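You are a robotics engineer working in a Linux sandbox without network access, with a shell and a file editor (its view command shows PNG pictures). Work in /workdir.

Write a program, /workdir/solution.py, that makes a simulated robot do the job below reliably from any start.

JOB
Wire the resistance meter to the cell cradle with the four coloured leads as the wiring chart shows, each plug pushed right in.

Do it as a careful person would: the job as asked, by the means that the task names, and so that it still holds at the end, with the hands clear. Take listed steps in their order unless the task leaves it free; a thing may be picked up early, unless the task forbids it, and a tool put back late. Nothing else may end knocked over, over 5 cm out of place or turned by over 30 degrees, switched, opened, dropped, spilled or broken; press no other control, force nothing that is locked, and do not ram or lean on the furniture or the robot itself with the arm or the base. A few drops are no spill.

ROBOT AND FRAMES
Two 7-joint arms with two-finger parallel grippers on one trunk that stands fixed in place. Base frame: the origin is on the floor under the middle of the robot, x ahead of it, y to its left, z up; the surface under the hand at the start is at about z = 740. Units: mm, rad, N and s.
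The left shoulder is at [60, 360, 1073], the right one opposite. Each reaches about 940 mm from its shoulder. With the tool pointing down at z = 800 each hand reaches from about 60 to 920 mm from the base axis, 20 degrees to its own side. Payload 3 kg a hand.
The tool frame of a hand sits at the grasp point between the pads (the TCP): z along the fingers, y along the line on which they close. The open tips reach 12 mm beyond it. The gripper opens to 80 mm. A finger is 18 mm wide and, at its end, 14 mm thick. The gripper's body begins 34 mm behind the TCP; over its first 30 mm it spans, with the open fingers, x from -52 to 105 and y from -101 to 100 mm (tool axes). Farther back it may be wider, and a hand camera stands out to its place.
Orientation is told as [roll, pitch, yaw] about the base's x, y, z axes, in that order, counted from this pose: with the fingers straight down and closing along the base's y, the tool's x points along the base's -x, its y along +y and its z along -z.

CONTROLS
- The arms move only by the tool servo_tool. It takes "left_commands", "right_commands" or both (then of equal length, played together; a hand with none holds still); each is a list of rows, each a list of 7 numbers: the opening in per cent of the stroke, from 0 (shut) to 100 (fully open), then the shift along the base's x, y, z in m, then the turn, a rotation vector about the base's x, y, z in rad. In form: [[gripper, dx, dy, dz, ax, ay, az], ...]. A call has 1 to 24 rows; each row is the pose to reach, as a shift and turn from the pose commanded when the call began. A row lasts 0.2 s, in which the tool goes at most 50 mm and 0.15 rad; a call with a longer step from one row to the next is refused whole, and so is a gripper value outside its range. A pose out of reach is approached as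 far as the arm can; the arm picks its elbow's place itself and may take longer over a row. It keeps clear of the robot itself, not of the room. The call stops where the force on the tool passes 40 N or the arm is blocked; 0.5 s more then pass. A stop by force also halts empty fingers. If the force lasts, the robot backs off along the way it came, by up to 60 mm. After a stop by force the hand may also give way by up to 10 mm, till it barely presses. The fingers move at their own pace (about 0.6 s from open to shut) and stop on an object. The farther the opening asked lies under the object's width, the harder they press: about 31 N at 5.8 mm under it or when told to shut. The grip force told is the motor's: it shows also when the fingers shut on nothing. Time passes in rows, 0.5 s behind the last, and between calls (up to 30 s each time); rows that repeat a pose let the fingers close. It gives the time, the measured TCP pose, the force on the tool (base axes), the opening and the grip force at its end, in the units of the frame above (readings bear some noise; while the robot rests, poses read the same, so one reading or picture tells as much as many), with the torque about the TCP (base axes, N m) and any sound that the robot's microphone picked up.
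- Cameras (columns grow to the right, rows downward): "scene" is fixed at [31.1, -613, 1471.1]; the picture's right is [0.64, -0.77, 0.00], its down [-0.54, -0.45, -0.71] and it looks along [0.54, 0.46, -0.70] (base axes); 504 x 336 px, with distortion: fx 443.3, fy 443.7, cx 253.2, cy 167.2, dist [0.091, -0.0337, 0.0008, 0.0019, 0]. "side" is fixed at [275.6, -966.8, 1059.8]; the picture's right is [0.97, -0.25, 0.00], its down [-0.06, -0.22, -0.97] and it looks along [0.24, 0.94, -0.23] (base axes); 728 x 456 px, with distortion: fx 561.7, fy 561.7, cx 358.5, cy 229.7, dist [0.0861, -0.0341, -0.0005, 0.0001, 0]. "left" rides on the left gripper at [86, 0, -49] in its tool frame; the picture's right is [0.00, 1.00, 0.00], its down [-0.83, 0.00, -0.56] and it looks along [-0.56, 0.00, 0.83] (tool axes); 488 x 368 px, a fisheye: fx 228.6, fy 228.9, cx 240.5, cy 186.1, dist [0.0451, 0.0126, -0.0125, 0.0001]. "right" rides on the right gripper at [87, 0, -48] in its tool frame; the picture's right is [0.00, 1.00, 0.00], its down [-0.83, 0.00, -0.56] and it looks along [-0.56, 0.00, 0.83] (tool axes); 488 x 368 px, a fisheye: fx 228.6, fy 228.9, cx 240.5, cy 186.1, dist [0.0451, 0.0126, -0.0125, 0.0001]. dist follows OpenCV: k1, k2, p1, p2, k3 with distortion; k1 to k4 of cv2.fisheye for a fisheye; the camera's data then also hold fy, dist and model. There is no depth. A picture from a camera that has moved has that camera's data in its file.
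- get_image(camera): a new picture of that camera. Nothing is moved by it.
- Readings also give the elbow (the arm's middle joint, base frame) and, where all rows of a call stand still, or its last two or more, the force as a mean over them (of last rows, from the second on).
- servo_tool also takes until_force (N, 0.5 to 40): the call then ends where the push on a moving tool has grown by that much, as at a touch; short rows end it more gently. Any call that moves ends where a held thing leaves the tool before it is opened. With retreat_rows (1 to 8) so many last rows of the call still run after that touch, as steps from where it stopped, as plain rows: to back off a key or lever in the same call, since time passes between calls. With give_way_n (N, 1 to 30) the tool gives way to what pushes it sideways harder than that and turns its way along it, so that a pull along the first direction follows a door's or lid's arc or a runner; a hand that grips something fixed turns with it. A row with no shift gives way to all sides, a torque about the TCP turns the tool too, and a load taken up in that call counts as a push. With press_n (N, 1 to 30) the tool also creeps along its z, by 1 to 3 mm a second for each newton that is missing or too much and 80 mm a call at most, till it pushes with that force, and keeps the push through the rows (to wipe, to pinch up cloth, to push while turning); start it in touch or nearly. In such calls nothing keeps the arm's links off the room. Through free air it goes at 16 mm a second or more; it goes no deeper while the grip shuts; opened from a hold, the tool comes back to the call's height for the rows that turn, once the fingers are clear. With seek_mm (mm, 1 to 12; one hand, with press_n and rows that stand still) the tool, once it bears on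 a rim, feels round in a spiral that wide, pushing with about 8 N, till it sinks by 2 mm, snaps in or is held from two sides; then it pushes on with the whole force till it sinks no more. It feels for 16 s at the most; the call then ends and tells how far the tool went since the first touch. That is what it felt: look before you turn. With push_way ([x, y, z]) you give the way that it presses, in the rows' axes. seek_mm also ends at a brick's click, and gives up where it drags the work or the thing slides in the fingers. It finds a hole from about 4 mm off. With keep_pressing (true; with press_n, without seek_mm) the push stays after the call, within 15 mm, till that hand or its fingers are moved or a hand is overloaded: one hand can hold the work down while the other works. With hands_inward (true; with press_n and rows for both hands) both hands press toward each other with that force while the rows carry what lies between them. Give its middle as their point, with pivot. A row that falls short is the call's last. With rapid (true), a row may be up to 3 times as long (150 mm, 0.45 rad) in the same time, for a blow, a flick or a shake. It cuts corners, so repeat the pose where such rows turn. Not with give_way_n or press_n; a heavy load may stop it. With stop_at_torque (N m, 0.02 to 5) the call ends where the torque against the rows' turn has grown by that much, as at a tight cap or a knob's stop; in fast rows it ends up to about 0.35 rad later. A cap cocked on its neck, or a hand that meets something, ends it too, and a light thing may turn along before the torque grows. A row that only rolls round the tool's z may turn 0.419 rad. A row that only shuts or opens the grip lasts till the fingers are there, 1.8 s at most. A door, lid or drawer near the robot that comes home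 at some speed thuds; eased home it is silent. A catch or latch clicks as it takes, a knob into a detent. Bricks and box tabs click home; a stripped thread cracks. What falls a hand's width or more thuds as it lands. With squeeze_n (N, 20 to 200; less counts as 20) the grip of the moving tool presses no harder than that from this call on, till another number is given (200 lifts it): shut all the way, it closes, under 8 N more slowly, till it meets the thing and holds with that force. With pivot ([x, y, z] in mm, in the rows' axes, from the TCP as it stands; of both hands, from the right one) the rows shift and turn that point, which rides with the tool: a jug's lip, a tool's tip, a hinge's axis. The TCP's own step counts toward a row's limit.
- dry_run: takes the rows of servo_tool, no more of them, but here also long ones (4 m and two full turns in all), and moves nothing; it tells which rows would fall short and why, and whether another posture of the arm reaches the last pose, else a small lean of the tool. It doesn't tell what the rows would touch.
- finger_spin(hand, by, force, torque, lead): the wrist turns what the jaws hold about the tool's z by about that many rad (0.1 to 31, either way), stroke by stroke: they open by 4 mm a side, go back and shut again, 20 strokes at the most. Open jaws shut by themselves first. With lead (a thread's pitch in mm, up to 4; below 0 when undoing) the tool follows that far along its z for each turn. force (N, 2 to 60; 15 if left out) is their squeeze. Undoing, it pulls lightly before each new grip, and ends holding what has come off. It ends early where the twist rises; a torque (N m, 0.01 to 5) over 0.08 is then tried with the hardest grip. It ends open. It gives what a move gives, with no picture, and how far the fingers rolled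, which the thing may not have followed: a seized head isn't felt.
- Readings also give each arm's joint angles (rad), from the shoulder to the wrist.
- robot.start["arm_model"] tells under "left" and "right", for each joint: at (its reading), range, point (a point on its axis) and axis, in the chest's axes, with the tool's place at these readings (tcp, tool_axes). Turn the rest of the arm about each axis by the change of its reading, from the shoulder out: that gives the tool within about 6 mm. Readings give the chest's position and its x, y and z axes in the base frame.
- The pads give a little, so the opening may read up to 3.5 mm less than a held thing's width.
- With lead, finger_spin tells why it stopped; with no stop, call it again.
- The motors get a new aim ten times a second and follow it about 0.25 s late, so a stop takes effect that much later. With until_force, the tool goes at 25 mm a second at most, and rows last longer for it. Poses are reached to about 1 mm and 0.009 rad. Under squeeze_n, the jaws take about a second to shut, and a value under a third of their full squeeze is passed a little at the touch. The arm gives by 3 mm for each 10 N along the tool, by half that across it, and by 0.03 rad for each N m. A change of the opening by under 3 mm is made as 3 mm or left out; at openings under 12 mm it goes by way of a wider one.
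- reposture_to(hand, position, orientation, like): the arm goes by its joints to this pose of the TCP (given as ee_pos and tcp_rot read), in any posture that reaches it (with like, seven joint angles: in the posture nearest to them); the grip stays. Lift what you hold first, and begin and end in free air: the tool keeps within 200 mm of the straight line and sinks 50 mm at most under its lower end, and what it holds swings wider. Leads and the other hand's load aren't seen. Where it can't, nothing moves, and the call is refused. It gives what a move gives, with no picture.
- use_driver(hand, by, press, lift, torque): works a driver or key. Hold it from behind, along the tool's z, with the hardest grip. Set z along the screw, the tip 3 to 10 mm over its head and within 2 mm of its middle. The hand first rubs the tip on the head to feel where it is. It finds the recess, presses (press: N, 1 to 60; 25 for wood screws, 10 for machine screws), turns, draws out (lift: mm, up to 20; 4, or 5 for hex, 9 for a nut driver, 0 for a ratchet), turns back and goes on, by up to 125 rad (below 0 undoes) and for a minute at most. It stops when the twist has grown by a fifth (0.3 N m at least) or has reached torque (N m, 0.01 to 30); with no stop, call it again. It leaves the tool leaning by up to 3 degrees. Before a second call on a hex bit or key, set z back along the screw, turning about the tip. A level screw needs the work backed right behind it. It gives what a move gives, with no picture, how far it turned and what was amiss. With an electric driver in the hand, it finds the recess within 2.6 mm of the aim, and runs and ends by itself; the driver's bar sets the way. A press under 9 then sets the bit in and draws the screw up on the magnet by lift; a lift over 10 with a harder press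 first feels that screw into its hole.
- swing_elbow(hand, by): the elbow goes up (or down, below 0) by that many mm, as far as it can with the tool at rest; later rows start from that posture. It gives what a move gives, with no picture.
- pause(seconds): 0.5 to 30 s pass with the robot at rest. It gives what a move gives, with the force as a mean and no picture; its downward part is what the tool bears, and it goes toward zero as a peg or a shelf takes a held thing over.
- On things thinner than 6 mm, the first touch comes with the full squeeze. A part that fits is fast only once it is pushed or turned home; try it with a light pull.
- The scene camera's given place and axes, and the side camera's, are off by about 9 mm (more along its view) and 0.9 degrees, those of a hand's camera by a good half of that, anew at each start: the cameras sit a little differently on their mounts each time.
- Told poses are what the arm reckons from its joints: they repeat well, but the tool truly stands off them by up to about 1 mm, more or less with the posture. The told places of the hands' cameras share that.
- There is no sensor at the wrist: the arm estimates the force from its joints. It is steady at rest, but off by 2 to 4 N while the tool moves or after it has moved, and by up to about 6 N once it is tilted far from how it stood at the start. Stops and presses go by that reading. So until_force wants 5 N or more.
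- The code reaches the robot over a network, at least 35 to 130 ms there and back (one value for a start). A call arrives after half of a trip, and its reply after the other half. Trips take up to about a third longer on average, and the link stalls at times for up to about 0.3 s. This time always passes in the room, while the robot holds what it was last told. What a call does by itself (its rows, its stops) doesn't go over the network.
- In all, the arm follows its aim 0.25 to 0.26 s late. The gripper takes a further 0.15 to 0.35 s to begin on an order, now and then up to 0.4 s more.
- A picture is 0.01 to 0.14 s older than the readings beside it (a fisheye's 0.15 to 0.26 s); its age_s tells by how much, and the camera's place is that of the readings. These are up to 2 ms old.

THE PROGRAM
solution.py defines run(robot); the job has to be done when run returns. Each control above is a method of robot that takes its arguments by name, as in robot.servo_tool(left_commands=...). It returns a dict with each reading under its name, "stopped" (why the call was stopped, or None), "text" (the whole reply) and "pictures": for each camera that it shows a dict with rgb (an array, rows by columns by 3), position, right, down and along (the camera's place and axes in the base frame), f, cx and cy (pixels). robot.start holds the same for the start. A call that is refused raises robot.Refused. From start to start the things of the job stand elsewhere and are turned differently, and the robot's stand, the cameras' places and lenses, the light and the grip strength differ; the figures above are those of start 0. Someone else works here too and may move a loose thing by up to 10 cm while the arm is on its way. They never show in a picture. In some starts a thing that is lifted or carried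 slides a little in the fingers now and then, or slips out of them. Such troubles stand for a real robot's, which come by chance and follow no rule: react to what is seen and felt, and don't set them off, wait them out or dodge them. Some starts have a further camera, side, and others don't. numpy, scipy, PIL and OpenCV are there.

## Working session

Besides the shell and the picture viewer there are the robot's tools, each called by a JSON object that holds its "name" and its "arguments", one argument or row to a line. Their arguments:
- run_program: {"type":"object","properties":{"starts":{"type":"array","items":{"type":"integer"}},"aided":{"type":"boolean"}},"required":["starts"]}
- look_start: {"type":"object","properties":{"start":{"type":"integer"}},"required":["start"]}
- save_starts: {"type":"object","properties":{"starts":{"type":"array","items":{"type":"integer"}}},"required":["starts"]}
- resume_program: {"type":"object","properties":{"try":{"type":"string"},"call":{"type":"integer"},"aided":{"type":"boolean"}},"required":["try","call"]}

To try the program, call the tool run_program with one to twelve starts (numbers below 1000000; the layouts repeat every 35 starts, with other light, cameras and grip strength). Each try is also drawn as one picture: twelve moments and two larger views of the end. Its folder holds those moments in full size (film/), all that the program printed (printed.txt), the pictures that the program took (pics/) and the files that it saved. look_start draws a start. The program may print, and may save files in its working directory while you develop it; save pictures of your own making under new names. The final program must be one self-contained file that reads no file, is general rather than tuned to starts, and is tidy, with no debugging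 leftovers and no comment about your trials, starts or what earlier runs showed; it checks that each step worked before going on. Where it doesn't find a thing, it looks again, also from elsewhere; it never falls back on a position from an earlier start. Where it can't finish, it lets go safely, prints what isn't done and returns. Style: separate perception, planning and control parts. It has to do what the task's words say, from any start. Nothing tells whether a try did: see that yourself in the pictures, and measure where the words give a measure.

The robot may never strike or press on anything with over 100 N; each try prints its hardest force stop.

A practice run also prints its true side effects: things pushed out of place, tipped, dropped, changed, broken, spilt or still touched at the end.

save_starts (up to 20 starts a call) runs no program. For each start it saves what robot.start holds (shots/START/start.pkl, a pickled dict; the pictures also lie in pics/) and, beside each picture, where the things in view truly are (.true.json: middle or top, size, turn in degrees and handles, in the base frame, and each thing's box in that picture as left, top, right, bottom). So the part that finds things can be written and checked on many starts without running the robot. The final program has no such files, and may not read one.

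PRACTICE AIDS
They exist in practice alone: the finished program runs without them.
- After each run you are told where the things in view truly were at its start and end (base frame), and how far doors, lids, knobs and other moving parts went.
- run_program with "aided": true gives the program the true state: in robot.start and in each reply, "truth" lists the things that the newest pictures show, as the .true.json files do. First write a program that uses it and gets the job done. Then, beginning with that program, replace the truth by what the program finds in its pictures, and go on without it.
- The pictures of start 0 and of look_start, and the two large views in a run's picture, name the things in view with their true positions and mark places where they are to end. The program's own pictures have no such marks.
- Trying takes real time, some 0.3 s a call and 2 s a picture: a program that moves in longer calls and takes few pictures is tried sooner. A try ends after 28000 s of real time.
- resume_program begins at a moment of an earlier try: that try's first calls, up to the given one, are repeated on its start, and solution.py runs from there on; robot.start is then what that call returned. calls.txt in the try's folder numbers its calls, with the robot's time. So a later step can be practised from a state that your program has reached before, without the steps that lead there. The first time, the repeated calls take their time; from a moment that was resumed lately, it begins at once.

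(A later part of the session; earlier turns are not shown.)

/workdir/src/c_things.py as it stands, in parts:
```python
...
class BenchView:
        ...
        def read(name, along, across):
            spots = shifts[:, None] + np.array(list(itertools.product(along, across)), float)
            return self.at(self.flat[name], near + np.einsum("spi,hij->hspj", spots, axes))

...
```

{"name": "run_program", "arguments": {
  "starts": [35022,70060,105131,140275,175385,210458,280602,350674,420815,526031,701102,876314]
}}

```text
start 35022: the program ran to its end; ended at 612 s after 288 calls; force stops 0; side effects: none; picture: runs/020_start35022/film.png
truly, at the start (base frame, mm): red lead middle [511.0, -178.0, 743.0]; red plug middle [503.0, 56.0, 746.0], turned -178.0 degrees; red plug middle [519.0, -412.0, 746.0], turned -178.0 degrees; yellow lead middle [401.0, -118.0, 743.0]; yellow plug middle [412.0, 117.0, 746.0], turned 178.0 degrees; yellow plug middle [390.0, -351.0, 746.0], turned 177.0 degrees; blue lead middle [549.0, -149.0, 743.0]; blue plug middle [553.0, 86.0, 746.0], turned -1.0 degrees; blue plug middle [549.0, -382.0, 746.0], turned 180.0 degrees; black lead middle [452.0, -145.0, 743.0]; black plug middle [452.0, 89.0, 746.0], turned 0.0 degrees; black plug middle [455.0, -379.0, 746.0], turned -179.0 degrees; scrap tray middle [480.0, -635.0, 755.0], turned -87.0 degrees; red tape gun middle [559.0, 264.0, 769.0], turned 10.0 degrees; burnt anvil middle [535.0, -730.0, 754.0], turned -90.0 degrees
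truly, at the end (base frame, mm): red lead middle [525.0, -113.0, 754.0]; red plug middle [624.0, 35.0, 774.0], turned -177.0 degrees; red plug middle [624.0, -259.0, 774.0], turned -82.0 degrees; yellow lead middle [534.0, -172.0, 761.0]; yellow plug middle [620.0, -3.0, 774.0], turned 94.0 degrees; yellow plug middle [624.0, -335.0, 774.0], turned 81.0 degrees; blue lead middle [566.0, -183.0, 754.0]; blue plug middle [624.0, -41.0, 774.0], turned 92.0 degrees; blue plug middle [624.0, -221.0, 774.0], turned -87.0 degrees; black lead middle [512.0, -188.0, 753.0]; black plug middle [624.0, -79.0, 774.0], turned 92.0 degrees; black plug middle [624.0, -297.0, 774.0], turned 65.0 degrees; brown carton right bottom flap middle [437.0, 465.0, 744.0], turned to -0.0 degrees (shut 90.0, open 0.0); brown carton back bottom flap middle [433.0, 495.0, 751.0], turned to 0.0 degrees (shut 90.0, open 0.0); scrap tray middle [480.0, -635.0, 755.0], turned -87.0 degrees; brown carton right wall middle [520.0, 465.0, 744.0], turned to 2.0 degrees (shut 90.0, open 0.0)
truly, parts that move: brown carton right bottom flap turns from 90 (shut) to 0 (open) degrees: -0 at the start, -0 to -0 on the way, -0 at the end; brown carton back bottom flap turns from 90 (shut) to 0 (open) degrees: 0 at the start, 0 to 0 on the way, 0 at the end; brown carton right wall turns from 90 (shut) to 0 (open) degrees: 2 at the start, 2 to 2 on the way, 2 at the end; brown carton back wall turns from 90 (shut) to 0 (open) degrees: 178 at the start, 178 to 178 on the way, 178 at the end
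Not done: the yellow plug in the meter doesn't look pushed right in.

start 70060: the program ran to its end; ended at 545 s after 251 calls; force stops 0; side effects: none; picture: runs/020_start70060/film.png
truly, at the start (base frame, mm): red lead middle [607.0, -166.0, 743.0]; red plug middle [603.0, 68.0, 746.0], turned -179.0 degrees; red plug middle [611.0, -400.0, 746.0], turned -179.0 degrees; yellow lead middle [495.0, -160.0, 743.0]; yellow plug middle [499.0, 75.0, 746.0], turned -180.0 degrees; yellow plug middle [492.0, -393.0, 746.0], turned 179.0 degrees; blue lead middle [675.0, -153.0, 743.0]; blue plug middle [703.0, 80.0, 746.0], turned -7.0 degrees; blue plug middle [650.0, -384.0, 746.0], turned 174.0 degrees; black lead middle [564.0, -161.0, 743.0]; black plug middle [555.0, 73.0, 746.0], turned 3.0 degrees; black plug middle [578.0, -394.0, 746.0], turned -177.0 degrees
truly, at the end (base frame, mm): red lead middle [625.0, -113.0, 756.0]; red plug middle [724.0, 35.0, 774.0], turned -132.0 degrees; red plug middle [724.0, -259.0, 774.0], turned 89.0 degrees; yellow lead middle [635.0, -171.0, 763.0]; yellow plug middle [724.0, -2.0, 774.0], turned 93.0 degrees; yellow plug middle [724.0, -335.0, 774.0], turned -84.0 degrees; blue lead middle [651.0, -173.0, 755.0]; blue plug middle [724.0, -41.0, 774.0], turned -92.0 degrees; blue plug middle [724.0, -221.0, 774.0], turned -89.0 degrees; black lead middle [612.0, -188.0, 754.0]; black plug middle [724.0, -79.0, 774.0], turned 93.0 degrees; black plug middle [724.0, -297.0, 774.0], turned -84.0 degrees; scrap tray middle [580.0, -635.0, 755.0], turned -87.0 degrees; brown carton back bottom flap middle [533.0, 495.0, 751.0], turned to 0.0 degrees (shut 90.0, open 0.0); brown carton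 right bottom flap middle [537.0, 465.0, 744.0], turned to -0.0 degrees (shut 90.0, open 0.0); brown carton right wall middle [620.0, 465.0, 744.0], turned to 2.0 degrees (shut 90.0, open 0.0)
truly, parts that move: brown carton back bottom flap turns from 90 (shut) to 0 (open) degrees: 0 at the start, 0 to 0 on the way, 0 at the end; brown carton right bottom flap turns from 90 (shut) to 0 (open) degrees: -0 at the start, -0 to -0 on the way, -0 at the end; brown carton right wall turns from 90 (shut) to 0 (open) degrees: 2 at the start, 2 to 2 on the way, 2 at the end; brown carton back wall turns from 90 (shut) to 0 (open) degrees: 178 at the start, 178 to 178 on the way, 178 at the end

start 105131: the program ran to its end; ended at 555 s after 253 calls; force stops 0; side effects: none; picture: runs/020_start105131/film.png
truly, at the start (base frame, mm): red lead middle [643.0, -150.0, 743.0]; red plug middle [646.0, 83.0, 746.0], turned 179.0 degrees; red plug middle [640.0, -384.0, 746.0], turned 180.0 degrees; yellow lead middle [436.0, -206.0, 743.0]; yellow plug middle [441.0, 29.0, 746.0], turned 180.0 degrees; yellow plug middle [433.0, -439.0, 746.0], turned 179.0 degrees; blue lead middle [570.0, -125.0, 743.0]; blue plug middle [555.0, 109.0, 746.0], turned 3.0 degrees; blue plug middle [588.0, -357.0, 746.0], turned -176.0 degrees; black lead middle [525.0, -164.0, 743.0]; black plug middle [521.0, 70.0, 746.0], turned 1.0 degrees; black plug middle [532.0, -398.0, 746.0], turned -178.0 degrees; scrap tray middle [530.0, -635.0, 755.0], turned -87.0 degrees; red tape gun middle [609.0, 264.0, 769.0], turned 10.0 degrees
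truly, at the end (base frame, mm): red lead middle [587.0, -130.0, 755.0]; red plug middle [674.0, 35.0, 774.0], turned 90.0 degrees; red plug middle [674.0, -259.0, 774.0], turned -90.0 degrees; yellow lead middle [586.0, -171.0, 762.0]; yellow plug middle [674.0, -3.0, 774.0], turned -107.0 degrees; yellow plug middle [674.0, -335.0, 774.0], turned -87.0 degrees; blue lead middle [559.0, -127.0, 753.0]; blue plug middle [674.0, -41.0, 774.0], turned 112.0 degrees; blue plug middle [674.0, -221.0, 774.0], turned 88.0 degrees; black lead middle [562.0, -188.0, 755.0]; black plug middle [674.0, -79.0, 774.0], turned 93.0 degrees; black plug middle [674.0, -297.0, 774.0], turned -60.0 degrees; scrap tray middle [530.0, -635.0, 755.0], turned -87.0 degrees; brown carton back bottom flap middle [483.0, 495.0, 751.0], turned to 0.0 degrees (shut 90.0, open 0.0); brown carton right bottom flap middle [487.0, 465.0, 744.0], turned to -0.0 degrees (shut 90.0, open 0.0); brown carton right wall middle [570.0, 465.0, 744.0], turned to 2.0 degrees (shut 90.0, open 0.0)
truly, parts that move: brown carton back bottom flap turns from 90 (shut) to 0 (open) degrees: 0 at the start, 0 to 0 on the way, 0 at the end; brown carton right bottom flap turns from 90 (shut) to 0 (open) degrees: -0 at the start, -0 to -0 on the way, -0 at the end; brown carton right wall turns from 90 (shut) to 0 (open) degrees: 2 at the start, 2 to 2 on the way, 2 at the end; brown carton back wall turns from 90 (shut) to 0 (open) degrees: 178 at the start, 178 to 178 on the way, 178 at the end

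start 140275: the program ran to its end; ended at 666 s after 295 calls; force stops 0; side effects: none; picture: runs/020_start140275/film.png
truly, at the start (base frame, mm): red lead middle [658.0, -274.0, 743.0]; red plug middle [662.0, -40.0, 746.0], turned 179.0 degrees; red plug middle [654.0, -508.0, 746.0], turned 179.0 degrees; yellow lead middle [560.0, -259.0, 743.0]; yellow plug middle [546.0, -24.0, 746.0], turned -176.0 degrees; yellow plug middle [575.0, -491.0, 746.0], turned -176.0 degrees; blue lead middle [710.0, -250.0, 743.0]; blue plug middle [720.0, -15.0, 746.0], turned -3.0 degrees; blue plug middle [703.0, -483.0, 746.0], turned 178.0 degrees; black lead middle [602.0, -259.0, 743.0]; black plug middle [598.0, -25.0, 746.0], turned 1.0 degrees; black plug middle [609.0, -493.0, 746.0], turned -179.0 degrees; red tape gun middle [709.0, 164.0, 769.0], turned 10.0 degrees; brown carton right bottom flap middle [588.0, 365.0, 744.0], turned to -0.0 degrees (shut 90.0, open 0.0)
truly, at the end (base frame, mm): red lead middle [682.0, -228.0, 752.0]; red plug middle [774.0, -65.0, 774.0], turned 95.0 degrees; red plug middle [774.0, -359.0, 774.0], turned -25.0 degrees; yellow lead middle [685.0, -272.0, 763.0]; yellow plug middle [774.0, -103.0, 774.0], turned 94.0 degrees; yellow plug middle [774.0, -435.0, 774.0], turned -79.0 degrees; blue lead middle [695.0, -259.0, 754.0]; blue plug middle [774.0, -141.0, 774.0], turned 92.0 degrees; blue plug middle [774.0, -321.0, 774.0], turned 90.0 degrees; black lead middle [662.0, -286.0, 753.0]; black plug middle [774.0, -179.0, 774.0], turned -94.0 degrees; black plug middle [774.0, -397.0, 774.0], turned 87.0 degrees; scrap tray middle [630.0, -735.0, 755.0], turned -87.0 degrees; brown carton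 back bottom flap middle [584.0, 395.0, 751.0], turned to 0.0 degrees (shut 90.0, open 0.0); brown carton right bottom flap middle [588.0, 365.0, 744.0], turned to -0.0 degrees (shut 90.0, open 0.0); brown carton front bottom flap middle [584.0, 545.0, 742.0], turned to 0.0 degrees (shut 90.0, open 0.0)
truly, parts that move: brown carton right bottom flap turns from 90 (shut) to 0 (open) degrees: -0 at the start, -0 to -0 on the way, -0 at the end; brown carton back bottom flap turns from 90 (shut) to 0 (open) degrees: 0 at the start, 0 to 0 on the way, 0 at the end; brown carton front bottom flap turns from 90 (shut) to 0 (open) degrees: 0 at the start, 0 to 0 on the way, 0 at the end; brown carton left bottom flap turns from 90 (shut) to 0 (open) degrees: 0 at the start, 0 to 0 on the way, 0 at the end; brown carton right wall turns from 90 (shut) to 0 (open) degrees: 2 at the start, 2 to 2 on the way, 2 at the end
Setback: there is no room for the hand at the black lead

start 175385: the program ran to its end; ended at 645 s after 288 calls; force stops 0; side effects: none; picture: runs/020_start175385/film.png
truly, at the start (base frame, mm): red lead middle [516.0, -162.0, 743.0]; red plug middle [516.0, 73.0, 746.0], turned 180.0 degrees; red plug middle [513.0, -396.0, 746.0], turned 177.0 degrees; yellow lead middle [492.0, -241.0, 743.0]; yellow plug middle [485.0, -6.0, 746.0], turned -4.0 degrees; yellow plug middle [501.0, -474.0, 746.0], turned -178.0 degrees; blue lead middle [567.0, -211.0, 743.0]; blue plug middle [560.0, 23.0, 746.0], turned 1.0 degrees; blue plug middle [578.0, -444.0, 746.0], turned -178.0 degrees; black lead middle [429.0, -167.0, 743.0]; black plug middle [427.0, 67.0, 746.0], turned 1.0 degrees; black plug middle [435.0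, -401.0, 746.0], turned -179.0 degrees; red tape gun middle [559.0, 214.0, 769.0], turned 10.0 degrees; wiring chart middle [842.0, -224.0, 919.0], turned -92.0 degrees; shipping label middle [738.0, 385.0, 815.0], turned -90.0 degrees; label feeder middle [771.0, 385.0, 777.0], turned -90.0 degrees
truly, at the end (base frame, mm): red lead middle [524.0, -163.0, 757.0]; red plug middle [624.0, -15.0, 774.0], turned 114.0 degrees; red plug middle [624.0, -309.0, 774.0], turned 90.0 degrees; yellow lead middle [538.0, -221.0, 754.0]; yellow plug middle [624.0, -53.0, 774.0], turned 95.0 degrees; yellow plug middle [624.0, -385.0, 774.0], turned 5.0 degrees; blue lead middle [550.0, -215.0, 754.0]; blue plug middle [624.0, -91.0, 774.0], turned -126.0 degrees; blue plug middle [624.0, -271.0, 774.0], turned -89.0 degrees; black lead middle [512.0, -237.0, 754.0]; black plug middle [624.0, -129.0, 774.0], turned 92.0 degrees; black plug middle [624.0, -347.0, 774.0], turned 60.0 degrees; brown carton back bottom flap middle [434.0, 445.0, 751.0], turned to 0.0 degrees (shut 90.0, open 0.0); brown carton right bottom flap middle [438.0, 415.0, 744.0], turned to -0.0 degrees (shut 90.0, open 0.0); scrap tray middle [480.0, -685.0, 755.0], turned -87.0 degrees; brown carton back wall middle [520.0, 445.0, 751.0], turned to 178.0 degrees (shut 90.0, open 0.0)
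truly, parts that move: brown carton back bottom flap turns from 90 (shut) to 0 (open) degrees: 0 at the start, 0 to 0 on the way, 0 at the end; brown carton right bottom flap turns from 90 (shut) to 0 (open) degrees: -0 at the start, -0 to -0 on the way, -0 at the end; brown carton back wall turns from 90 (shut) to 0 (open) degrees: 178 at the start, 178 to 178 on the way, 178 at the end; brown carton right wall turns from 90 (shut) to 0 (open) degrees: 2 at the start, 2 to 2 on the way, 2 at the end

start 210458: the program ran to its end; ended at 500 s after 244 calls; force stops 0; side effects: none; picture: runs/020_start210458/film.png
truly, at the start (base frame, mm): red lead middle [590.0, -135.0, 743.0]; red plug middle [594.0, 99.0, 746.0], turned 179.0 degrees; red plug middle [586.0, -369.0, 746.0], turned 179.0 degrees; yellow lead middle [482.0, -176.0, 743.0]; yellow plug middle [475.0, 59.0, 746.0], turned -177.0 degrees; yellow plug middle [490.0, -409.0, 746.0], turned -178.0 degrees; blue lead middle [704.0, -189.0, 743.0]; blue plug middle [709.0, 46.0, 746.0], turned -2.0 degrees; blue plug middle [702.0, -422.0, 746.0], turned 179.0 degrees; black lead middle [527.0, -109.0, 743.0]; black plug middle [526.0, 125.0, 746.0], turned 1.0 degrees; black plug middle [532.0, -343.0, 746.0], turned -179.0 degrees; scrap tray middle [580.0, -635.0, 755.0], turned -87.0 degrees; red tape gun middle [659.0, 264.0, 769.0], turned 10.0 degrees
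truly, at the end (base frame, mm): red lead middle [623.0, -111.0, 755.0]; red plug middle [724.0, 35.0, 774.0], turned 101.0 degrees; red plug middle [724.0, -259.0, 774.0], turned 83.0 degrees; yellow lead middle [636.0, -171.0, 763.0]; yellow plug middle [724.0, -3.0, 774.0], turned 90.0 degrees; yellow plug middle [724.0, -335.0, 774.0], turned 77.0 degrees; blue lead middle [616.0, -119.0, 755.0]; blue plug middle [724.0, -41.0, 774.0], turned 92.0 degrees; blue plug middle [724.0, -221.0, 774.0], turned 89.0 degrees; black lead middle [612.0, -185.0, 754.0]; black plug middle [724.0, -79.0, 774.0], turned 91.0 degrees; black plug middle [724.0, -297.0, 774.0], turned -65.0 degrees; scrap tray middle [580.0, -635.0, 755.0], turned -87.0 degrees; brown carton back bottom flap middle [533.0, 495.0, 751.0], turned to 0.0 degrees (shut 90.0, open 0.0); brown carton right bottom flap middle [537.0, 465.0, 744.0], turned to -0.0 degrees (shut 90.0, open 0.0); brown carton right wall middle [620.0, 465.0, 744.0], turned to 2.0 degrees (shut 90.0, open 0.0)
truly, parts that move: brown carton back bottom flap turns from 90 (shut) to 0 (open) degrees: 0 at the start, 0 to 0 on the way, 0 at the end; brown carton right bottom flap turns from 90 (shut) to 0 (open) degrees: -0 at the start, -0 to -0 on the way, -0 at the end; brown carton right wall turns from 90 (shut) to 0 (open) degrees: 2 at the start, 2 to 2 on the way, 2 at the end

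start 280602: the program ran to its end; ended at 779 s after 354 calls; force stops 0; side effects: none; picture: runs/020_start280602/film.png
truly, at the start (base frame, mm): red lead middle [691.0, -204.0, 743.0]; red plug middle [687.0, 30.0, 746.0], turned -179.0 degrees; red plug middle [695.0, -438.0, 746.0], turned -179.0 degrees; yellow lead middle [470.0, -132.0, 743.0]; yellow plug middle [471.0, 103.0, 746.0], turned -179.0 degrees; yellow plug middle [470.0, -365.0, 746.0], turned -180.0 degrees; blue lead middle [646.0, -159.0, 743.0]; blue plug middle [649.0, 76.0, 746.0], turned -1.0 degrees; blue plug middle [648.0, -392.0, 746.0], turned -180.0 degrees; black lead middle [530.0, -211.0, 743.0]; black plug middle [573.0, 19.0, 746.0], turned -10.0 degrees; black plug middle [491.0, -442.0, 746.0], turned 170.0 degrees; red tape gun middle [659.0, 264.0, 769.0], turned 10.0 degrees
truly, at the end (base frame, mm): red lead middle [625.0, -113.0, 754.0]; red plug middle [724.0, 35.0, 774.0], turned -96.0 degrees; red plug middle [724.0, -259.0, 774.0], turned -88.0 degrees; yellow lead middle [634.0, -172.0, 768.0]; yellow plug middle [724.0, -2.0, 774.0], turned 92.0 degrees; yellow plug middle [724.0, -335.0, 774.0], turned 88.0 degrees; blue lead middle [605.0, -132.0, 759.0]; blue plug middle [724.0, -41.0, 774.0], turned -90.0 degrees; blue plug middle [724.0, -221.0, 774.0], turned -90.0 degrees; black lead middle [611.0, -189.0, 756.0]; black plug middle [724.0, -79.0, 774.0], turned 92.0 degrees; black plug middle [724.0, -297.0, 774.0], turned 85.0 degrees; scrap tray middle [580.0, -635.0, 755.0], turned -87.0 degrees; brown carton back bottom flap middle [533.0, 495.0, 751.0], turned to 0.0 degrees (shut 90.0, open 0.0); brown carton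 right bottom flap middle [537.0, 465.0, 744.0], turned to -0.0 degrees (shut 90.0, open 0.0); brown carton right wall middle [620.0, 465.0, 744.0], turned to 2.0 degrees (shut 90.0, open 0.0)
truly, parts that move: brown carton back bottom flap turns from 90 (shut) to 0 (open) degrees: 0 at the start, 0 to 0 on the way, 0 at the end; brown carton right bottom flap turns from 90 (shut) to 0 (open) degrees: -0 at the start, -0 to -0 on the way, -0 at the end; brown carton right wall turns from 90 (shut) to 0 (open) degrees: 2 at the start, 2 to 2 on the way, 2 at the end; brown carton back wall turns from 90 (shut) to 0 (open) degrees: 178 at the start, 178 to 178 on the way, 178 at the end; brown carton right top flap turns from 90 (shut) to 0 (open) degrees: -0 at the start, -0 to -0 on the way, -0 at the end

start 350674: the program ran to its end; ended at 503 s after 233 calls; force stops 0; side effects: none; picture: runs/020_start350674/film.png
truly, at the start (base frame, mm): red lead middle [652.0, -214.0, 743.0]; red plug middle [640.0, 20.0, 746.0], turned -177.0 degrees; red plug middle [663.0, -448.0, 746.0], turned -177.0 degrees; yellow lead middle [565.0, -214.0, 743.0]; yellow plug middle [560.0, 21.0, 746.0], turned -178.0 degrees; yellow plug middle [571.0, -447.0, 746.0], turned -179.0 degrees; blue lead middle [689.0, -285.0, 743.0]; blue plug middle [690.0, -50.0, 746.0], turned 0.0 degrees; blue plug middle [691.0, -518.0, 746.0], turned -180.0 degrees; black lead middle [604.0, -298.0, 743.0]; black plug middle [598.0, -64.0, 746.0], turned 2.0 degrees; black plug middle [613.0, -531.0, 746.0], turned -178.0 degrees
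truly, at the end (base frame, mm): red lead middle [674.0, -214.0, 754.0]; red plug middle [774.0, -65.0, 774.0], turned 96.0 degrees; red plug middle [774.0, -359.0, 774.0], turned 0.0 degrees; yellow lead middle [686.0, -271.0, 761.0]; yellow plug middle [774.0, -103.0, 774.0], turned 93.0 degrees; yellow plug middle [774.0, -435.0, 774.0], turned 85.0 degrees; blue lead middle [669.0, -222.0, 770.0]; blue plug middle [774.0, -141.0, 774.0], turned -89.0 degrees; blue plug middle [774.0, -321.0, 774.0], turned -89.0 degrees; black lead middle [663.0, -288.0, 753.0]; black plug middle [774.0, -179.0, 774.0], turned 94.0 degrees; black plug middle [774.0, -397.0, 774.0], turned -81.0 degrees; scrap tray middle [630.0, -735.0, 755.0], turned -87.0 degrees; brown carton back bottom flap middle [584.0, 395.0, 751.0], turned to 0.0 degrees (shut 90.0, open 0.0); brown carton right bottom flap middle [587.0, 365.0, 744.0], turned to -0.0 degrees (shut 90.0, open 0.0); brown carton front bottom flap middle [583.0, 545.0, 742.0], turned to 0.0 degrees (shut 90.0, open 0.0)
truly, parts that move: brown carton back bottom flap turns from 90 (shut) to 0 (open) degrees: 0 at the start, 0 to 0 on the way, 0 at the end; brown carton right bottom flap turns from 90 (shut) to 0 (open) degrees: -0 at the start, -0 to -0 on the way, -0 at the end; brown carton front bottom flap turns from 90 (shut) to 0 (open) degrees: 0 at the start, 0 to 0 on the way, 0 at the end; brown carton left bottom flap turns from 90 (shut) to 0 (open) degrees: 0 at the start, 0 to 0 on the way, 0 at the end; brown carton right wall turns from 90 (shut) to 0 (open) degrees: 2 at the start, 2 to 2 on the way, 2 at the end

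start 420815: the program ran to its end; ended at 506 s after 232 calls; force stops 0; side effects: none; picture: runs/020_start420815/film.png
truly, at the start (base frame, mm): red lead middle [603.0, -125.0, 743.0]; red plug middle [600.0, 109.0, 746.0], turned -179.0 degrees; red plug middle [607.0, -359.0, 746.0], turned -179.0 degrees; yellow lead middle [489.0, -153.0, 743.0]; yellow plug middle [487.0, 82.0, 746.0], turned -178.0 degrees; yellow plug middle [492.0, -386.0, 746.0], turned -179.0 degrees; blue lead middle [645.0, -205.0, 743.0]; blue plug middle [675.0, 28.0, 746.0], turned -8.0 degrees; blue plug middle [618.0, -436.0, 746.0], turned 173.0 degrees; black lead middle [523.0, -194.0, 743.0]; black plug middle [521.0, 40.0, 746.0], turned 1.0 degrees; black plug middle [530.0, -428.0, 746.0], turned -179.0 degrees
truly, at the end (base frame, mm): red lead middle [625.0, -112.0, 753.0]; red plug middle [724.0, 35.0, 774.0], turned 97.0 degrees; red plug middle [724.0, -259.0, 774.0], turned -81.0 degrees; yellow lead middle [636.0, -171.0, 762.0]; yellow plug middle [724.0, -3.0, 774.0], turned 95.0 degrees; yellow plug middle [724.0, -335.0, 774.0], turned 87.0 degrees; blue lead middle [608.0, -131.0, 754.0]; blue plug middle [724.0, -41.0, 774.0], turned 91.0 degrees; blue plug middle [724.0, -221.0, 774.0], turned 89.0 degrees; black lead middle [612.0, -188.0, 755.0]; black plug middle [724.0, -79.0, 774.0], turned 93.0 degrees; black plug middle [724.0, -297.0, 774.0], turned -67.0 degrees; scrap tray middle [580.0, -635.0, 755.0], turned -87.0 degrees; brown carton back bottom flap middle [534.0, 495.0, 751.0], turned to 0.0 degrees (shut 90.0, open 0.0); brown carton right bottom flap middle [538.0, 465.0, 744.0], turned to -0.0 degrees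 (shut 90.0, open 0.0); brown carton right wall middle [620.0, 465.0, 744.0], turned to 2.0 degrees (shut 90.0, open 0.0)
truly, parts that move: brown carton back bottom flap turns from 90 (shut) to 0 (open) degrees: 0 at the start, 0 to 0 on the way, 0 at the end; brown carton right bottom flap turns from 90 (shut) to 0 (open) degrees: -0 at the start, -0 to -0 on the way, -0 at the end; brown carton right wall turns from 90 (shut) to 0 (open) degrees: 2 at the start, 2 to 2 on the way, 2 at the end; brown carton back wall turns from 90 (shut) to 0 (open) degrees: 178 at the start, 178 to 178 on the way, 178 at the end

start 526031: the program ran to its end; ended at 640 s after 291 calls; force stops 0; side effects: none; picture: runs/020_start526031/film.png
truly, at the start (base frame, mm): red lead middle [758.0, -218.0, 743.0]; red plug middle [754.0, 16.0, 746.0], turned -179.0 degrees; red plug middle [762.0, -452.0, 746.0], turned -179.0 degrees; yellow lead middle [546.0, -272.0, 743.0]; yellow plug middle [548.0, -38.0, 746.0], turned -179.0 degrees; yellow plug middle [545.0, -506.0, 746.0], turned 180.0 degrees; blue lead middle [681.0, -287.0, 743.0]; blue plug middle [689.0, -53.0, 746.0], turned -2.0 degrees; blue plug middle [677.0, -520.0, 746.0], turned 179.0 degrees; black lead middle [603.0, -248.0, 743.0]; black plug middle [603.0, -14.0, 746.0], turned 0.0 degrees; black plug middle [608.0, -482.0, 746.0], turned -179.0 degrees; red tape gun middle [709.0, 164.0, 769.0], turned 10.0 degrees; shipping label middle [888.0, 335.0, 815.0], turned -90.0 degrees; brown carton right wall middle [670.0, 365.0, 744.0], turned to 2.0 degrees (shut 90.0, open 0.0); brown carton right top flap middle [752.0, 365.0, 744.0], turned to -0.0 degrees (shut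 90.0, open 0.0)
truly, at the end (base frame, mm): red lead middle [690.0, -233.0, 757.0]; red plug middle [774.0, -65.0, 774.0], turned -90.0 degrees; red plug middle [774.0, -359.0, 774.0], turned 90.0 degrees; yellow lead middle [685.0, -272.0, 765.0]; yellow plug middle [774.0, -103.0, 774.0], turned 90.0 degrees; yellow plug middle [774.0, -435.0, 774.0], turned -9.0 degrees; blue lead middle [658.0, -230.0, 753.0]; blue plug middle [774.0, -141.0, 774.0], turned 92.0 degrees; blue plug middle [774.0, -321.0, 774.0], turned 87.0 degrees; black lead middle [662.0, -287.0, 756.0]; black plug middle [774.0, -179.0, 774.0], turned 92.0 degrees; black plug middle [774.0, -397.0, 774.0], turned 67.0 degrees; scrap tray middle [630.0, -735.0, 755.0], turned -87.0 degrees; brown carton back bottom flap middle [584.0, 395.0, 751.0], turned to 0.0 degrees (shut 90.0, open 0.0); brown carton right bottom flap middle [587.0, 365.0, 744.0], turned to -0.0 degrees (shut 90.0, open 0.0); brown carton front bottom flap middle [583.0, 545.0, 742.0], turned to 0.0 degrees (shut 90.0, open 0.0)
truly, parts that move: brown carton right wall turns from 90 (shut) to 0 (open) degrees: 2 at the start, 2 to 2 on the way, 2 at the end; brown carton right top flap turns from 90 (shut) to 0 (open) degrees: -0 at the start, -0 to -0 on the way, -0 at the end; brown carton back bottom flap turns from 90 (shut) to 0 (open) degrees: 0 at the start, 0 to 0 on the way, 0 at the end; brown carton right bottom flap turns from 90 (shut) to 0 (open) degrees: -0 at the start, -0 to -0 on the way, -0 at the end; brown carton front bottom flap turns from 90 (shut) to 0 (open) degrees: 0 at the start, 0 to 0 on the way, 0 at the end; brown carton left bottom flap turns from 90 (shut) to 0 (open) degrees: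 0 at the start, 0 to 0 on the way, 0 at the end
Setback: there is no room for the hand at the blue lead
Setback: there is no room for the hand at the blue lead

start 701102: the program ran to its end; ended at 511 s after 247 calls; force stops 0; side effects: none; picture: runs/020_start701102/film.png
truly, at the start (base frame, mm): red lead middle [556.0, -223.0, 743.0]; red plug middle [551.0, 11.0, 746.0], turned -179.0 degrees; red plug middle [559.0, -457.0, 746.0], turned -179.0 degrees; yellow lead middle [442.0, -196.0, 743.0]; yellow plug middle [442.0, 39.0, 746.0], turned -179.0 degrees; yellow plug middle [444.0, -429.0, 746.0], turned -180.0 degrees; blue lead middle [619.0, -256.0, 743.0]; blue plug middle [651.0, -23.0, 746.0], turned -8.0 degrees; blue plug middle [592.0, -487.0, 746.0], turned 173.0 degrees; black lead middle [484.0, -247.0, 743.0]; black plug middle [492.0, -13.0, 746.0], turned -2.0 degrees; black plug middle [480.0, -481.0, 746.0], turned 179.0 degrees; red tape gun middle [609.0, 214.0, 769.0], turned 10.0 degrees; scrap tray middle [530.0, -685.0, 755.0], turned -87.0 degrees; brown carton right bottom flap middle [488.0, 415.0, 744.0], turned to -0.0 degrees (shut 90.0, open 0.0)
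truly, at the end (base frame, mm): red lead middle [574.0, -164.0, 755.0]; red plug middle [674.0, -15.0, 774.0], turned 99.0 degrees; red plug middle [674.0, -309.0, 774.0], turned -64.0 degrees; yellow lead middle [586.0, -222.0, 762.0]; yellow plug middle [674.0, -53.0, 774.0], turned 92.0 degrees; yellow plug middle [674.0, -385.0, 774.0], turned -85.0 degrees; blue lead middle [565.0, -162.0, 752.0]; blue plug middle [674.0, -91.0, 774.0], turned 97.0 degrees; blue plug middle [674.0, -271.0, 774.0], turned 89.0 degrees; black lead middle [562.0, -238.0, 754.0]; black plug middle [674.0, -129.0, 774.0], turned 92.0 degrees; black plug middle [674.0, -347.0, 774.0], turned 78.0 degrees; brown carton back bottom flap middle [484.0, 445.0, 751.0], turned to 0.0 degrees (shut 90.0, open 0.0); scrap tray middle [530.0, -685.0, 755.0], turned -87.0 degrees; brown carton right bottom flap middle [488.0, 415.0, 744.0], turned to -0.0 degrees (shut 90.0, open 0.0); brown carton back wall middle [570.0, 445.0, 751.0], turned to 178.0 degrees (shut 90.0, open 0.0)
truly, parts that move: brown carton right bottom flap turns from 90 (shut) to 0 (open) degrees: -0 at the start, -0 to -0 on the way, -0 at the end; brown carton back bottom flap turns from 90 (shut) to 0 (open) degrees: 0 at the start, 0 to 0 on the way, 0 at the end; brown carton back wall turns from 90 (shut) to 0 (open) degrees: 178 at the start, 178 to 178 on the way, 178 at the end; brown carton right wall turns from 90 (shut) to 0 (open) degrees: 2 at the start, 2 to 2 on the way, 2 at the end

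start 876314: the program ran to its end; ended at 595 s after 261 calls; force stops 0; side effects: none; picture: runs/020_start876314/film.png
truly, at the start (base frame, mm): red lead middle [538.0, -251.0, 743.0]; red plug middle [541.0, -17.0, 746.0], turned 179.0 degrees; red plug middle [534.0, -485.0, 746.0], turned 179.0 degrees; yellow lead middle [457.0, -225.0, 743.0]; yellow plug middle [460.0, 10.0, 746.0], turned -180.0 degrees; yellow plug middle [456.0, -458.0, 746.0], turned 180.0 degrees; blue lead middle [657.0, -257.0, 743.0]; blue plug middle [649.0, -22.0, 746.0], turned 2.0 degrees; blue plug middle [669.0, -489.0, 746.0], turned -177.0 degrees; black lead middle [588.0, -171.0, 743.0]; black plug middle [599.0, 62.0, 746.0], turned -2.0 degrees; black plug middle [581.0, -405.0, 746.0], turned 178.0 degrees; red tape gun middle [609.0, 214.0, 769.0], turned 10.0 degrees
truly, at the end (base frame, mm): red lead middle [575.0, -165.0, 757.0]; red plug middle [674.0, -15.0, 774.0], turned 93.0 degrees; red plug middle [674.0, -309.0, 774.0], turned -71.0 degrees; yellow lead middle [586.0, -219.0, 764.0]; yellow plug middle [674.0, -53.0, 774.0], turned 96.0 degrees; yellow plug middle [674.0, -385.0, 774.0], turned -78.0 degrees; blue lead middle [587.0, -139.0, 764.0]; blue plug middle [674.0, -91.0, 774.0], turned 90.0 degrees; blue plug middle [674.0, -271.0, 774.0], turned -90.0 degrees; black lead middle [583.0, -198.0, 756.0]; black plug middle [674.0, -129.0, 774.0], turned -86.0 degrees; black plug middle [674.0, -347.0, 774.0], turned 90.0 degrees; brown carton back bottom flap middle [483.0, 445.0, 751.0], turned to 0.0 degrees (shut 90.0, open 0.0); scrap tray middle [530.0, -685.0, 755.0], turned -87.0 degrees; brown carton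 right bottom flap middle [487.0, 415.0, 744.0], turned to -0.0 degrees (shut 90.0, open 0.0); brown carton back wall middle [570.0, 445.0, 751.0], turned to 178.0 degrees (shut 90.0, open 0.0)
truly, parts that move: brown carton back bottom flap turns from 90 (shut) to 0 (open) degrees: 0 at the start, 0 to 0 on the way, 0 at the end; brown carton right bottom flap turns from 90 (shut) to 0 (open) degrees: -0 at the start, -0 to -0 on the way, -0 at the end; brown carton back wall turns from 90 (shut) to 0 (open) degrees: 178 at the start, 178 to 178 on the way, 178 at the end; brown carton right wall turns from 90 (shut) to 0 (open) degrees: 2 at the start, 2 to 2 on the way, 2 at the end
Setback: there is no room for the hand at the blue lead
```

```bash
cd /workdir && cp solution.py solution_020.py && ls runs/020_start35022 && tail -75 runs/020_start35022/calls.txt | cut -c1-200; ls runs/020_start35022/pics | tail -8
```

```text
calls.txt
film
film.png
pics
printed.txt
solution.py
214 458.8 s servo_tool
215 459.8 s servo_tool
216 463.9 s servo_tool
217 465.2 s servo_tool
218 466.6 s servo_tool
219 468.0 s servo_tool
220 471.8 s servo_tool
221 474.1 s servo_tool
222 475.3 s servo_tool
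223 476.5 s servo_tool
224 479.1 s servo_tool
225 479.2 s get_image
226 481.6 s servo_tool
227 481.7 s get_image
228 484.1 s servo_tool
229 484.2 s get_image
230 491.7 s servo_tool
231 491.8 s get_image
232 493.9 s servo_tool
233 494.9 s servo_tool
234 495.9 s servo_tool
235 496.9 s servo_tool
236 498.5 s servo_tool
237 499.7 s servo_tool
238 504.4 s servo_tool
239 510.6 s servo_tool
240 514.7 s servo_tool
241 515.7 s servo_tool
242 519.4 s servo_tool
243 520.8 s servo_tool
244 522.1 s servo_tool
245 523.5 s servo_tool
246 527.3 s servo_tool
247 531.1 s servo_tool
248 533.6 s servo_tool
249 534.8 s servo_tool
250 536.0 s servo_tool
251 537.4 s servo_tool
252 537.5 s get_image
253 539.1 s servo_tool
254 542.8 s servo_tool
255 543.8 s servo_tool
256 545.2 s servo_tool
257 549.0 s servo_tool
258 552.8 s servo_tool
259 554.8 s servo_tool
260 556.0 s servo_tool
261 557.2 s servo_tool
262 559.4 s servo_tool
263 559.5 s get_image
264 561.1 s servo_tool
265 564.8 s servo_tool
266 565.8 s servo_tool
267 566.8 s servo_tool
268 568.3 s servo_tool
269 572.1 s servo_tool
270 575.9 s servo_tool
271 578.1 s servo_tool
272 579.3 s servo_tool
273 580.5 s servo_tool
274 583.1 s servo_tool
275 583.2 s get_image
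276 585.3 s servo_tool
277 589.0 s servo_tool
278 590.4 s servo_tool
279 594.2 s servo_tool
280 598.0 s servo_tool
281 600.2 s servo_tool
282 601.4 s servo_tool
283 602.6 s servo_tool
284 605.0 s servo_tool
285 605.1 s get_image
286 607.7 s servo_tool
287 607.8 s get_image
288 611.5 s servo_tool
305_right.json
305_right.png
318_right.json
318_right.png
328_right.json
328_right.png
330_right.json
330_right.png
```

```bash
cd /workdir && python - <<'EOF'
import cv2,numpy as np,glob
fs=sorted(glob.glob('runs/020_start35022/pics/*_right.png'))[-6:]
print(fs)
ims=[cv2.resize(cv2.imread(f)[60:260,120:380],None,fx=1.7,fy=1.7,interpolation=cv2.INTER_CUBIC) for f in fs]
cv2.imwrite('v/a.png',np.vstack([np.hstack(ims[:3]),np.hstack(ims[3:])]))
EOF
grep -h -B0 "pressed" runs/01[689]_*/notes.txt | wc -l; python - <<'EOF'
import glob,re
n=0
for f in sorted(glob.glob('/workdir/runs/01[34689]_*/notes.txt')):
    for blk in open(f).read().split('STEP')[1:]:
        if blk.count('pressed')>1: print(f[14:26],re.sub(r'\s+',' ',blk)[:40],'|',re.sub(r'\s+',' ',blk[blk.find(' seek ['):])[:170])
EOF
```

```text
['runs/020_start35022/pics/271_right.png', 'runs/020_start35022/pics/293_right.png', 'runs/020_start35022/pics/305_right.png', 'runs/020_start35022/pics/318_right.png', 'runs/020_start35022/pics/328_right.png', 'runs/020_start35022/pics/330_right.png']
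285
```

View /workdir/v/a.png

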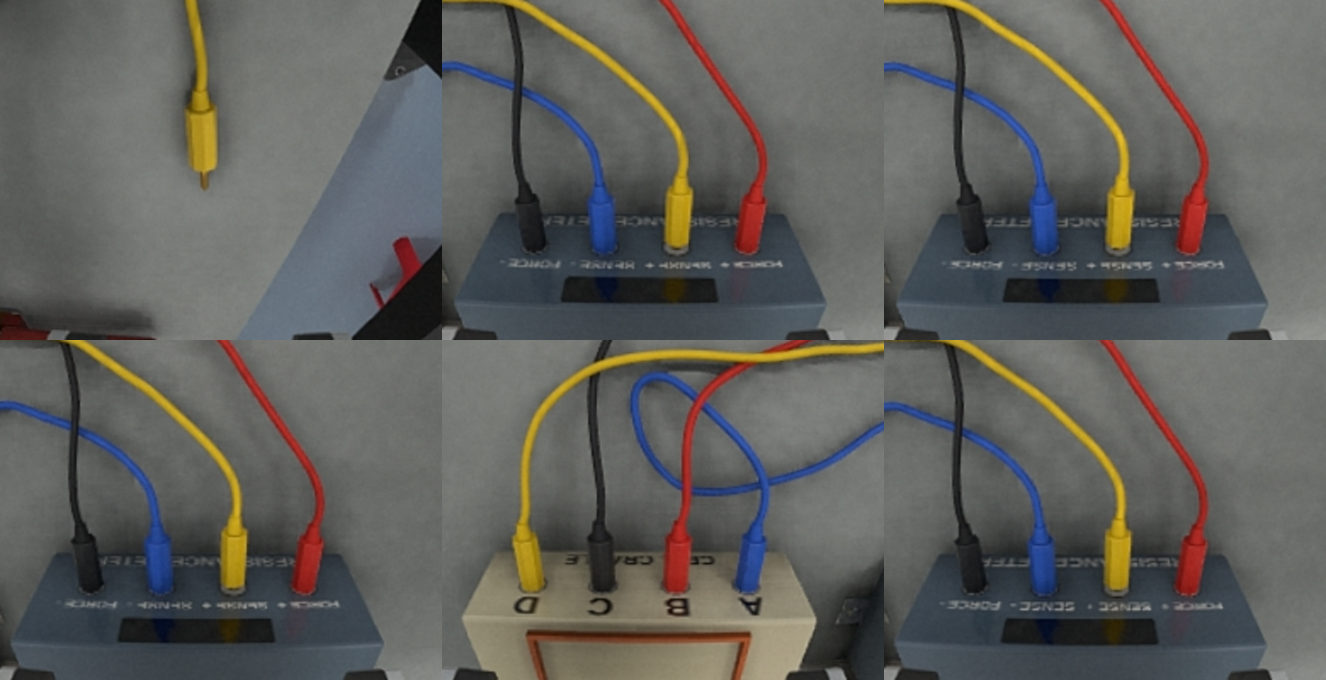

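```bash
cd /workdir && cat > solution.py <<'EOF'
import numpy as np
np.set_printoptions(precision=1,suppress=True)
def run(robot):
    def show(tag,r):
        print(tag,np.array(r['right_ee_pos']),'F',np.array(r['right_ft_force']),'T',np.round(r['right_wrist_torque'],2).tolist(),'w',r['right_grip_width'],r['right_gripper_force'],r.get('heard'),str(r.get('stopped'))[:50])
    show('start',robot.start)
    def rows(l): return [[0,x/1000,y/1000,z/1000,0,0,0] for x,y,z in l]
    sweep=(0,0,1,2,3,4,5,4,3,2,1,0,-1,-2,-1,0)
    show('p28',robot.servo_tool(right_commands=rows([(0,0,z) for z in sweep]),press_n=28.0,push_way=[1,0,0]))
    show('p30',robot.servo_tool(right_commands=rows([(0,0,z) for z in sweep]),press_n=30.0,push_way=[1,0,0]))
    show('hold',robot.servo_tool(right_commands=rows([(0,0,0)]*6),press_n=30.0,push_way=[1,0,0]))
    for y in (1,1,-3,-1,2):
        r=robot.servo_tool(right_commands=rows([(0,y,0)]*5),press_n=30.0,push_way=[1,0,0]); show(f'y{y}',r)
        if r.get('heard'): return
    for i in range(6):
        r=robot.servo_tool(right_commands=rows([(0.5,0,0)]*3)); show('x',r)
        if r.get('heard') or r['stopped']: return
EOF
echo ok
```

```text
ok
```

{"name": "resume_program", "arguments": {
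  "try": "020_start35022",
  "call": 245
}}

```text
start 35022: the program ran to its end; ended at 547 s after 13 calls; force stops 1, the hardest at 41 N; side effects: lead yellow a is still touched; lead yellow is still touched; picture: runs/021_start35022/film.png
truly, at the start (base frame, mm): red lead middle [511.0, -178.0, 743.0]; red plug middle [503.0, 56.0, 746.0], turned -178.0 degrees; red plug middle [519.0, -412.0, 746.0], turned -178.0 degrees; yellow lead middle [401.0, -118.0, 743.0]; yellow plug middle [412.0, 117.0, 746.0], turned 178.0 degrees; yellow plug middle [390.0, -351.0, 746.0], turned 177.0 degrees; blue lead middle [549.0, -149.0, 743.0]; blue plug middle [553.0, 86.0, 746.0], turned -1.0 degrees; blue plug middle [549.0, -382.0, 746.0], turned 180.0 degrees; black lead middle [452.0, -145.0, 743.0]; black plug middle [452.0, 89.0, 746.0], turned 0.0 degrees; black plug middle [455.0, -379.0, 746.0], turned -179.0 degrees; scrap tray middle [480.0, -635.0, 755.0], turned -87.0 degrees; red tape gun middle [559.0, 264.0, 769.0], turned 10.0 degrees; burnt anvil middle [535.0, -730.0, 754.0], turned -90.0 degrees
truly, at the end (base frame, mm): red lead middle [525.0, -113.0, 754.0]; red plug middle [624.0, 35.0, 774.0], turned -177.0 degrees; red plug middle [624.0, -259.0, 774.0], turned -82.0 degrees; yellow lead middle [535.0, -171.0, 761.0]; yellow plug middle [620.0, -2.0, 774.0], turned 94.0 degrees; yellow plug middle [624.0, -335.0, 774.0], turned 81.0 degrees; blue lead middle [566.0, -183.0, 754.0]; blue plug middle [624.0, -41.0, 774.0], turned 92.0 degrees; blue plug middle [624.0, -221.0, 774.0], turned -86.0 degrees; black lead middle [512.0, -188.0, 753.0]; black plug middle [624.0, -79.0, 774.0], turned 92.0 degrees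; black plug middle [624.0, -297.0, 774.0], turned 65.0 degrees; red tape gun middle [559.0, 264.0, 769.0], turned 10.0 degrees; wiring chart middle [840.0, -145.0, 919.0], turned -88.0 degrees; brown carton right bottom flap middle [437.0, 465.0, 744.0], turned to -0.0 degrees (shut 90.0, open 0.0); brown carton back bottom flap middle [433.0, 495.0, 751.0], turned to 0.0 degrees (shut 90.0, open 0.0)
truly, parts that move: brown carton right bottom flap turns from 90 (shut) to 0 (open) degrees: -0 at the start, -0 to -0 on the way, -0 at the end; brown carton back bottom flap turns from 90 (shut) to 0 (open) degrees: 0 at the start, 0 to 0 on the way, 0 at the end; brown carton right wall turns from 90 (shut) to 0 (open) degrees: 2 at the start, 2 to 2 on the way, 2 at the end; brown carton back wall turns from 90 (shut) to 0 (open) degrees: 178 at the start, 178 to 178 on the way, 178 at the end
start [585.   -3.4 779.2] F [ 1.2 -0.9  1.3] T [-0.04, 0.34, 0.09] w 5.5 26.7 None None
p28 [588.3  -2.8 778.6] F [-24.2  -7.3   5.6] T [-0.16, 0.22, -0.11] w 6.2 26.8 None None
p30 [589.3  -2.9 778.2] F [-28.8  -6.8   8.5] T [-0.43, 0.31, -0.22] w 6.3 27.2 None None
hold [589.4  -2.9 778.2] F [-31.1  -7.8   7.2] T [-0.41, 0.33, -0.21] w 6.3 27.5 None None
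y1 [589.4  -2.9 778.2] F [-27.5  -8.1   6.4] T [-0.42, 0.32, -0.23] w 6.3 27.2 None None
y1 [589.4  -2.9 778.2] F [-30.4 -11.    7.4] T [-0.44, 0.34, -0.26] w 6.3 27.4 None None
y-3 [589.4  -3.  778.2] F [-31.6  -6.1   7. ] T [-0.42, 0.36, -0.21] w 6.3 26.9 None None
y-1 [589.5  -3.1 778.1] F [-28.6  -3.2   5.7] T [-0.38, 0.35, -0.17] w 6.3 27.0 None None
y2 [589.5  -3.  778.1] F [-27.9  -6.4   6.2] T [-0.42, 0.35, -0.23] w 6.3 26.6 None None
x [589.5  -3.  778.1] F [-31.1  -7.7   7.2] T [-0.42, 0.38, -0.25] w 6.3 27.2 None None
x [589.5  -3.  778.1] F [-31.2  -7.8   7.1] T [-0.43, 0.34, -0.23] w 6.3 26.7 None None
x [589.5  -3.  778.1] F [-34.4  -9.    8. ] T [-0.43, 0.35, -0.25] w 6.3 26.9 None None
x [589.6  -3.  778.1] F [-34.3  -9.1   7.9] T [-0.43, 0.36, -0.25] w 6.3 26.7 None None
x [589.5  -3.4 778.3] F [-4.5 -3.1  4.3] T [-0.56, 0.22, -0.19] w 6.3 27.2 None stopped in row 3 (right hand): the force on the to
```

```bash
cd /workdir && cat > solution.py <<'EOF'
import numpy as np
np.set_printoptions(precision=1,suppress=True)
def run(robot):
    def show(tag,r):
        print(tag,np.array(r['right_ee_pos']),'F',np.array(r['right_ft_force']),'T',np.round(r['right_wrist_torque'],2).tolist(),'w',r['right_grip_width'],r.get('heard'),str(r.get('stopped'))[:50])
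        return r
    def rows(l): return [[0,x/1000,y/1000,z/1000,0,0,0] for x,y,z in l]
    r=show('hold',robot.servo_tool(right_commands=rows([(0,0,0)]*10),press_n=26.0,push_way=[1,0,0]))
    for i in range(6):
        f=np.array(r['right_ft_force']); d=0.3*f
        r=show(f'null {d[1:]}',robot.servo_tool(right_commands=rows([(0,d[1],d[2])]*6),press_n=28.0,push_way=[1,0,0]))
        if r.get('heard'): break
    robot.servo_tool(right_commands=[[25,0,0,0,0,0,0]]*2)
EOF
echo ok
```

```text
ok
```

{"name": "resume_program", "arguments": {
  "try": "020_start35022",
  "call": 245
}}

```text
start 35022: the program ran to its end; ended at 531 s after 4 calls; force stops 0; side effects: none; picture: runs/022_start35022/film.png
truly, at the start (base frame, mm): red lead middle [511.0, -178.0, 743.0]; red plug middle [503.0, 56.0, 746.0], turned -178.0 degrees; red plug middle [519.0, -412.0, 746.0], turned -178.0 degrees; yellow lead middle [401.0, -118.0, 743.0]; yellow plug middle [412.0, 117.0, 746.0], turned 178.0 degrees; yellow plug middle [390.0, -351.0, 746.0], turned 177.0 degrees; blue lead middle [549.0, -149.0, 743.0]; blue plug middle [553.0, 86.0, 746.0], turned -1.0 degrees; blue plug middle [549.0, -382.0, 746.0], turned 180.0 degrees; black lead middle [452.0, -145.0, 743.0]; black plug middle [452.0, 89.0, 746.0], turned 0.0 degrees; black plug middle [455.0, -379.0, 746.0], turned -179.0 degrees; scrap tray middle [480.0, -635.0, 755.0], turned -87.0 degrees; red tape gun middle [559.0, 264.0, 769.0], turned 10.0 degrees; burnt anvil middle [535.0, -730.0, 754.0], turned -90.0 degrees
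truly, at the end (base frame, mm): red lead middle [525.0, -113.0, 754.0]; red plug middle [624.0, 35.0, 774.0], turned -177.0 degrees; red plug middle [624.0, -259.0, 774.0], turned -82.0 degrees; yellow lead middle [536.0, -171.0, 761.0]; yellow plug middle [624.0, -3.0, 774.0], turned 90.0 degrees; yellow plug middle [624.0, -335.0, 774.0], turned 80.0 degrees; blue lead middle [566.0, -183.0, 754.0]; blue plug middle [624.0, -41.0, 774.0], turned 92.0 degrees; blue plug middle [624.0, -221.0, 774.0], turned -86.0 degrees; black lead middle [512.0, -188.0, 753.0]; black plug middle [624.0, -79.0, 774.0], turned 92.0 degrees; black plug middle [624.0, -297.0, 774.0], turned 65.0 degrees; red tape gun middle [559.0, 264.0, 769.0], turned 10.0 degrees; wiring chart middle [840.0, -145.0, 919.0], turned -88.0 degrees; brown carton right bottom flap middle [437.0, 465.0, 744.0], turned to -0.0 degrees (shut 90.0, open 0.0); brown carton back bottom flap middle [433.0, 495.0, 751.0], turned to 0.0 degrees (shut 90.0, open 0.0)
truly, parts that move: brown carton right bottom flap turns from 90 (shut) to 0 (open) degrees: -0 at the start, -0 to -0 on the way, -0 at the end; brown carton back bottom flap turns from 90 (shut) to 0 (open) degrees: 0 at the start, 0 to 0 on the way, 0 at the end
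hold [585.7  -2.9 778.8] F [-26.4  -8.5   7.5] T [-0.05, 0.41, -0.18] w 5.5 None None
null [-2.5  2.2] [587.8  -3.4 778.8] F [-27.8  -5.9   4.2] T [-0.13, 0.44, -0.13] w 5.7 None None
null [-1.8  1.3] [592.5  -4.6 779.7] F [-29.   -2.3   0.2] T [-0.28, 0.31, -0.06] w 5.9 snap None
```

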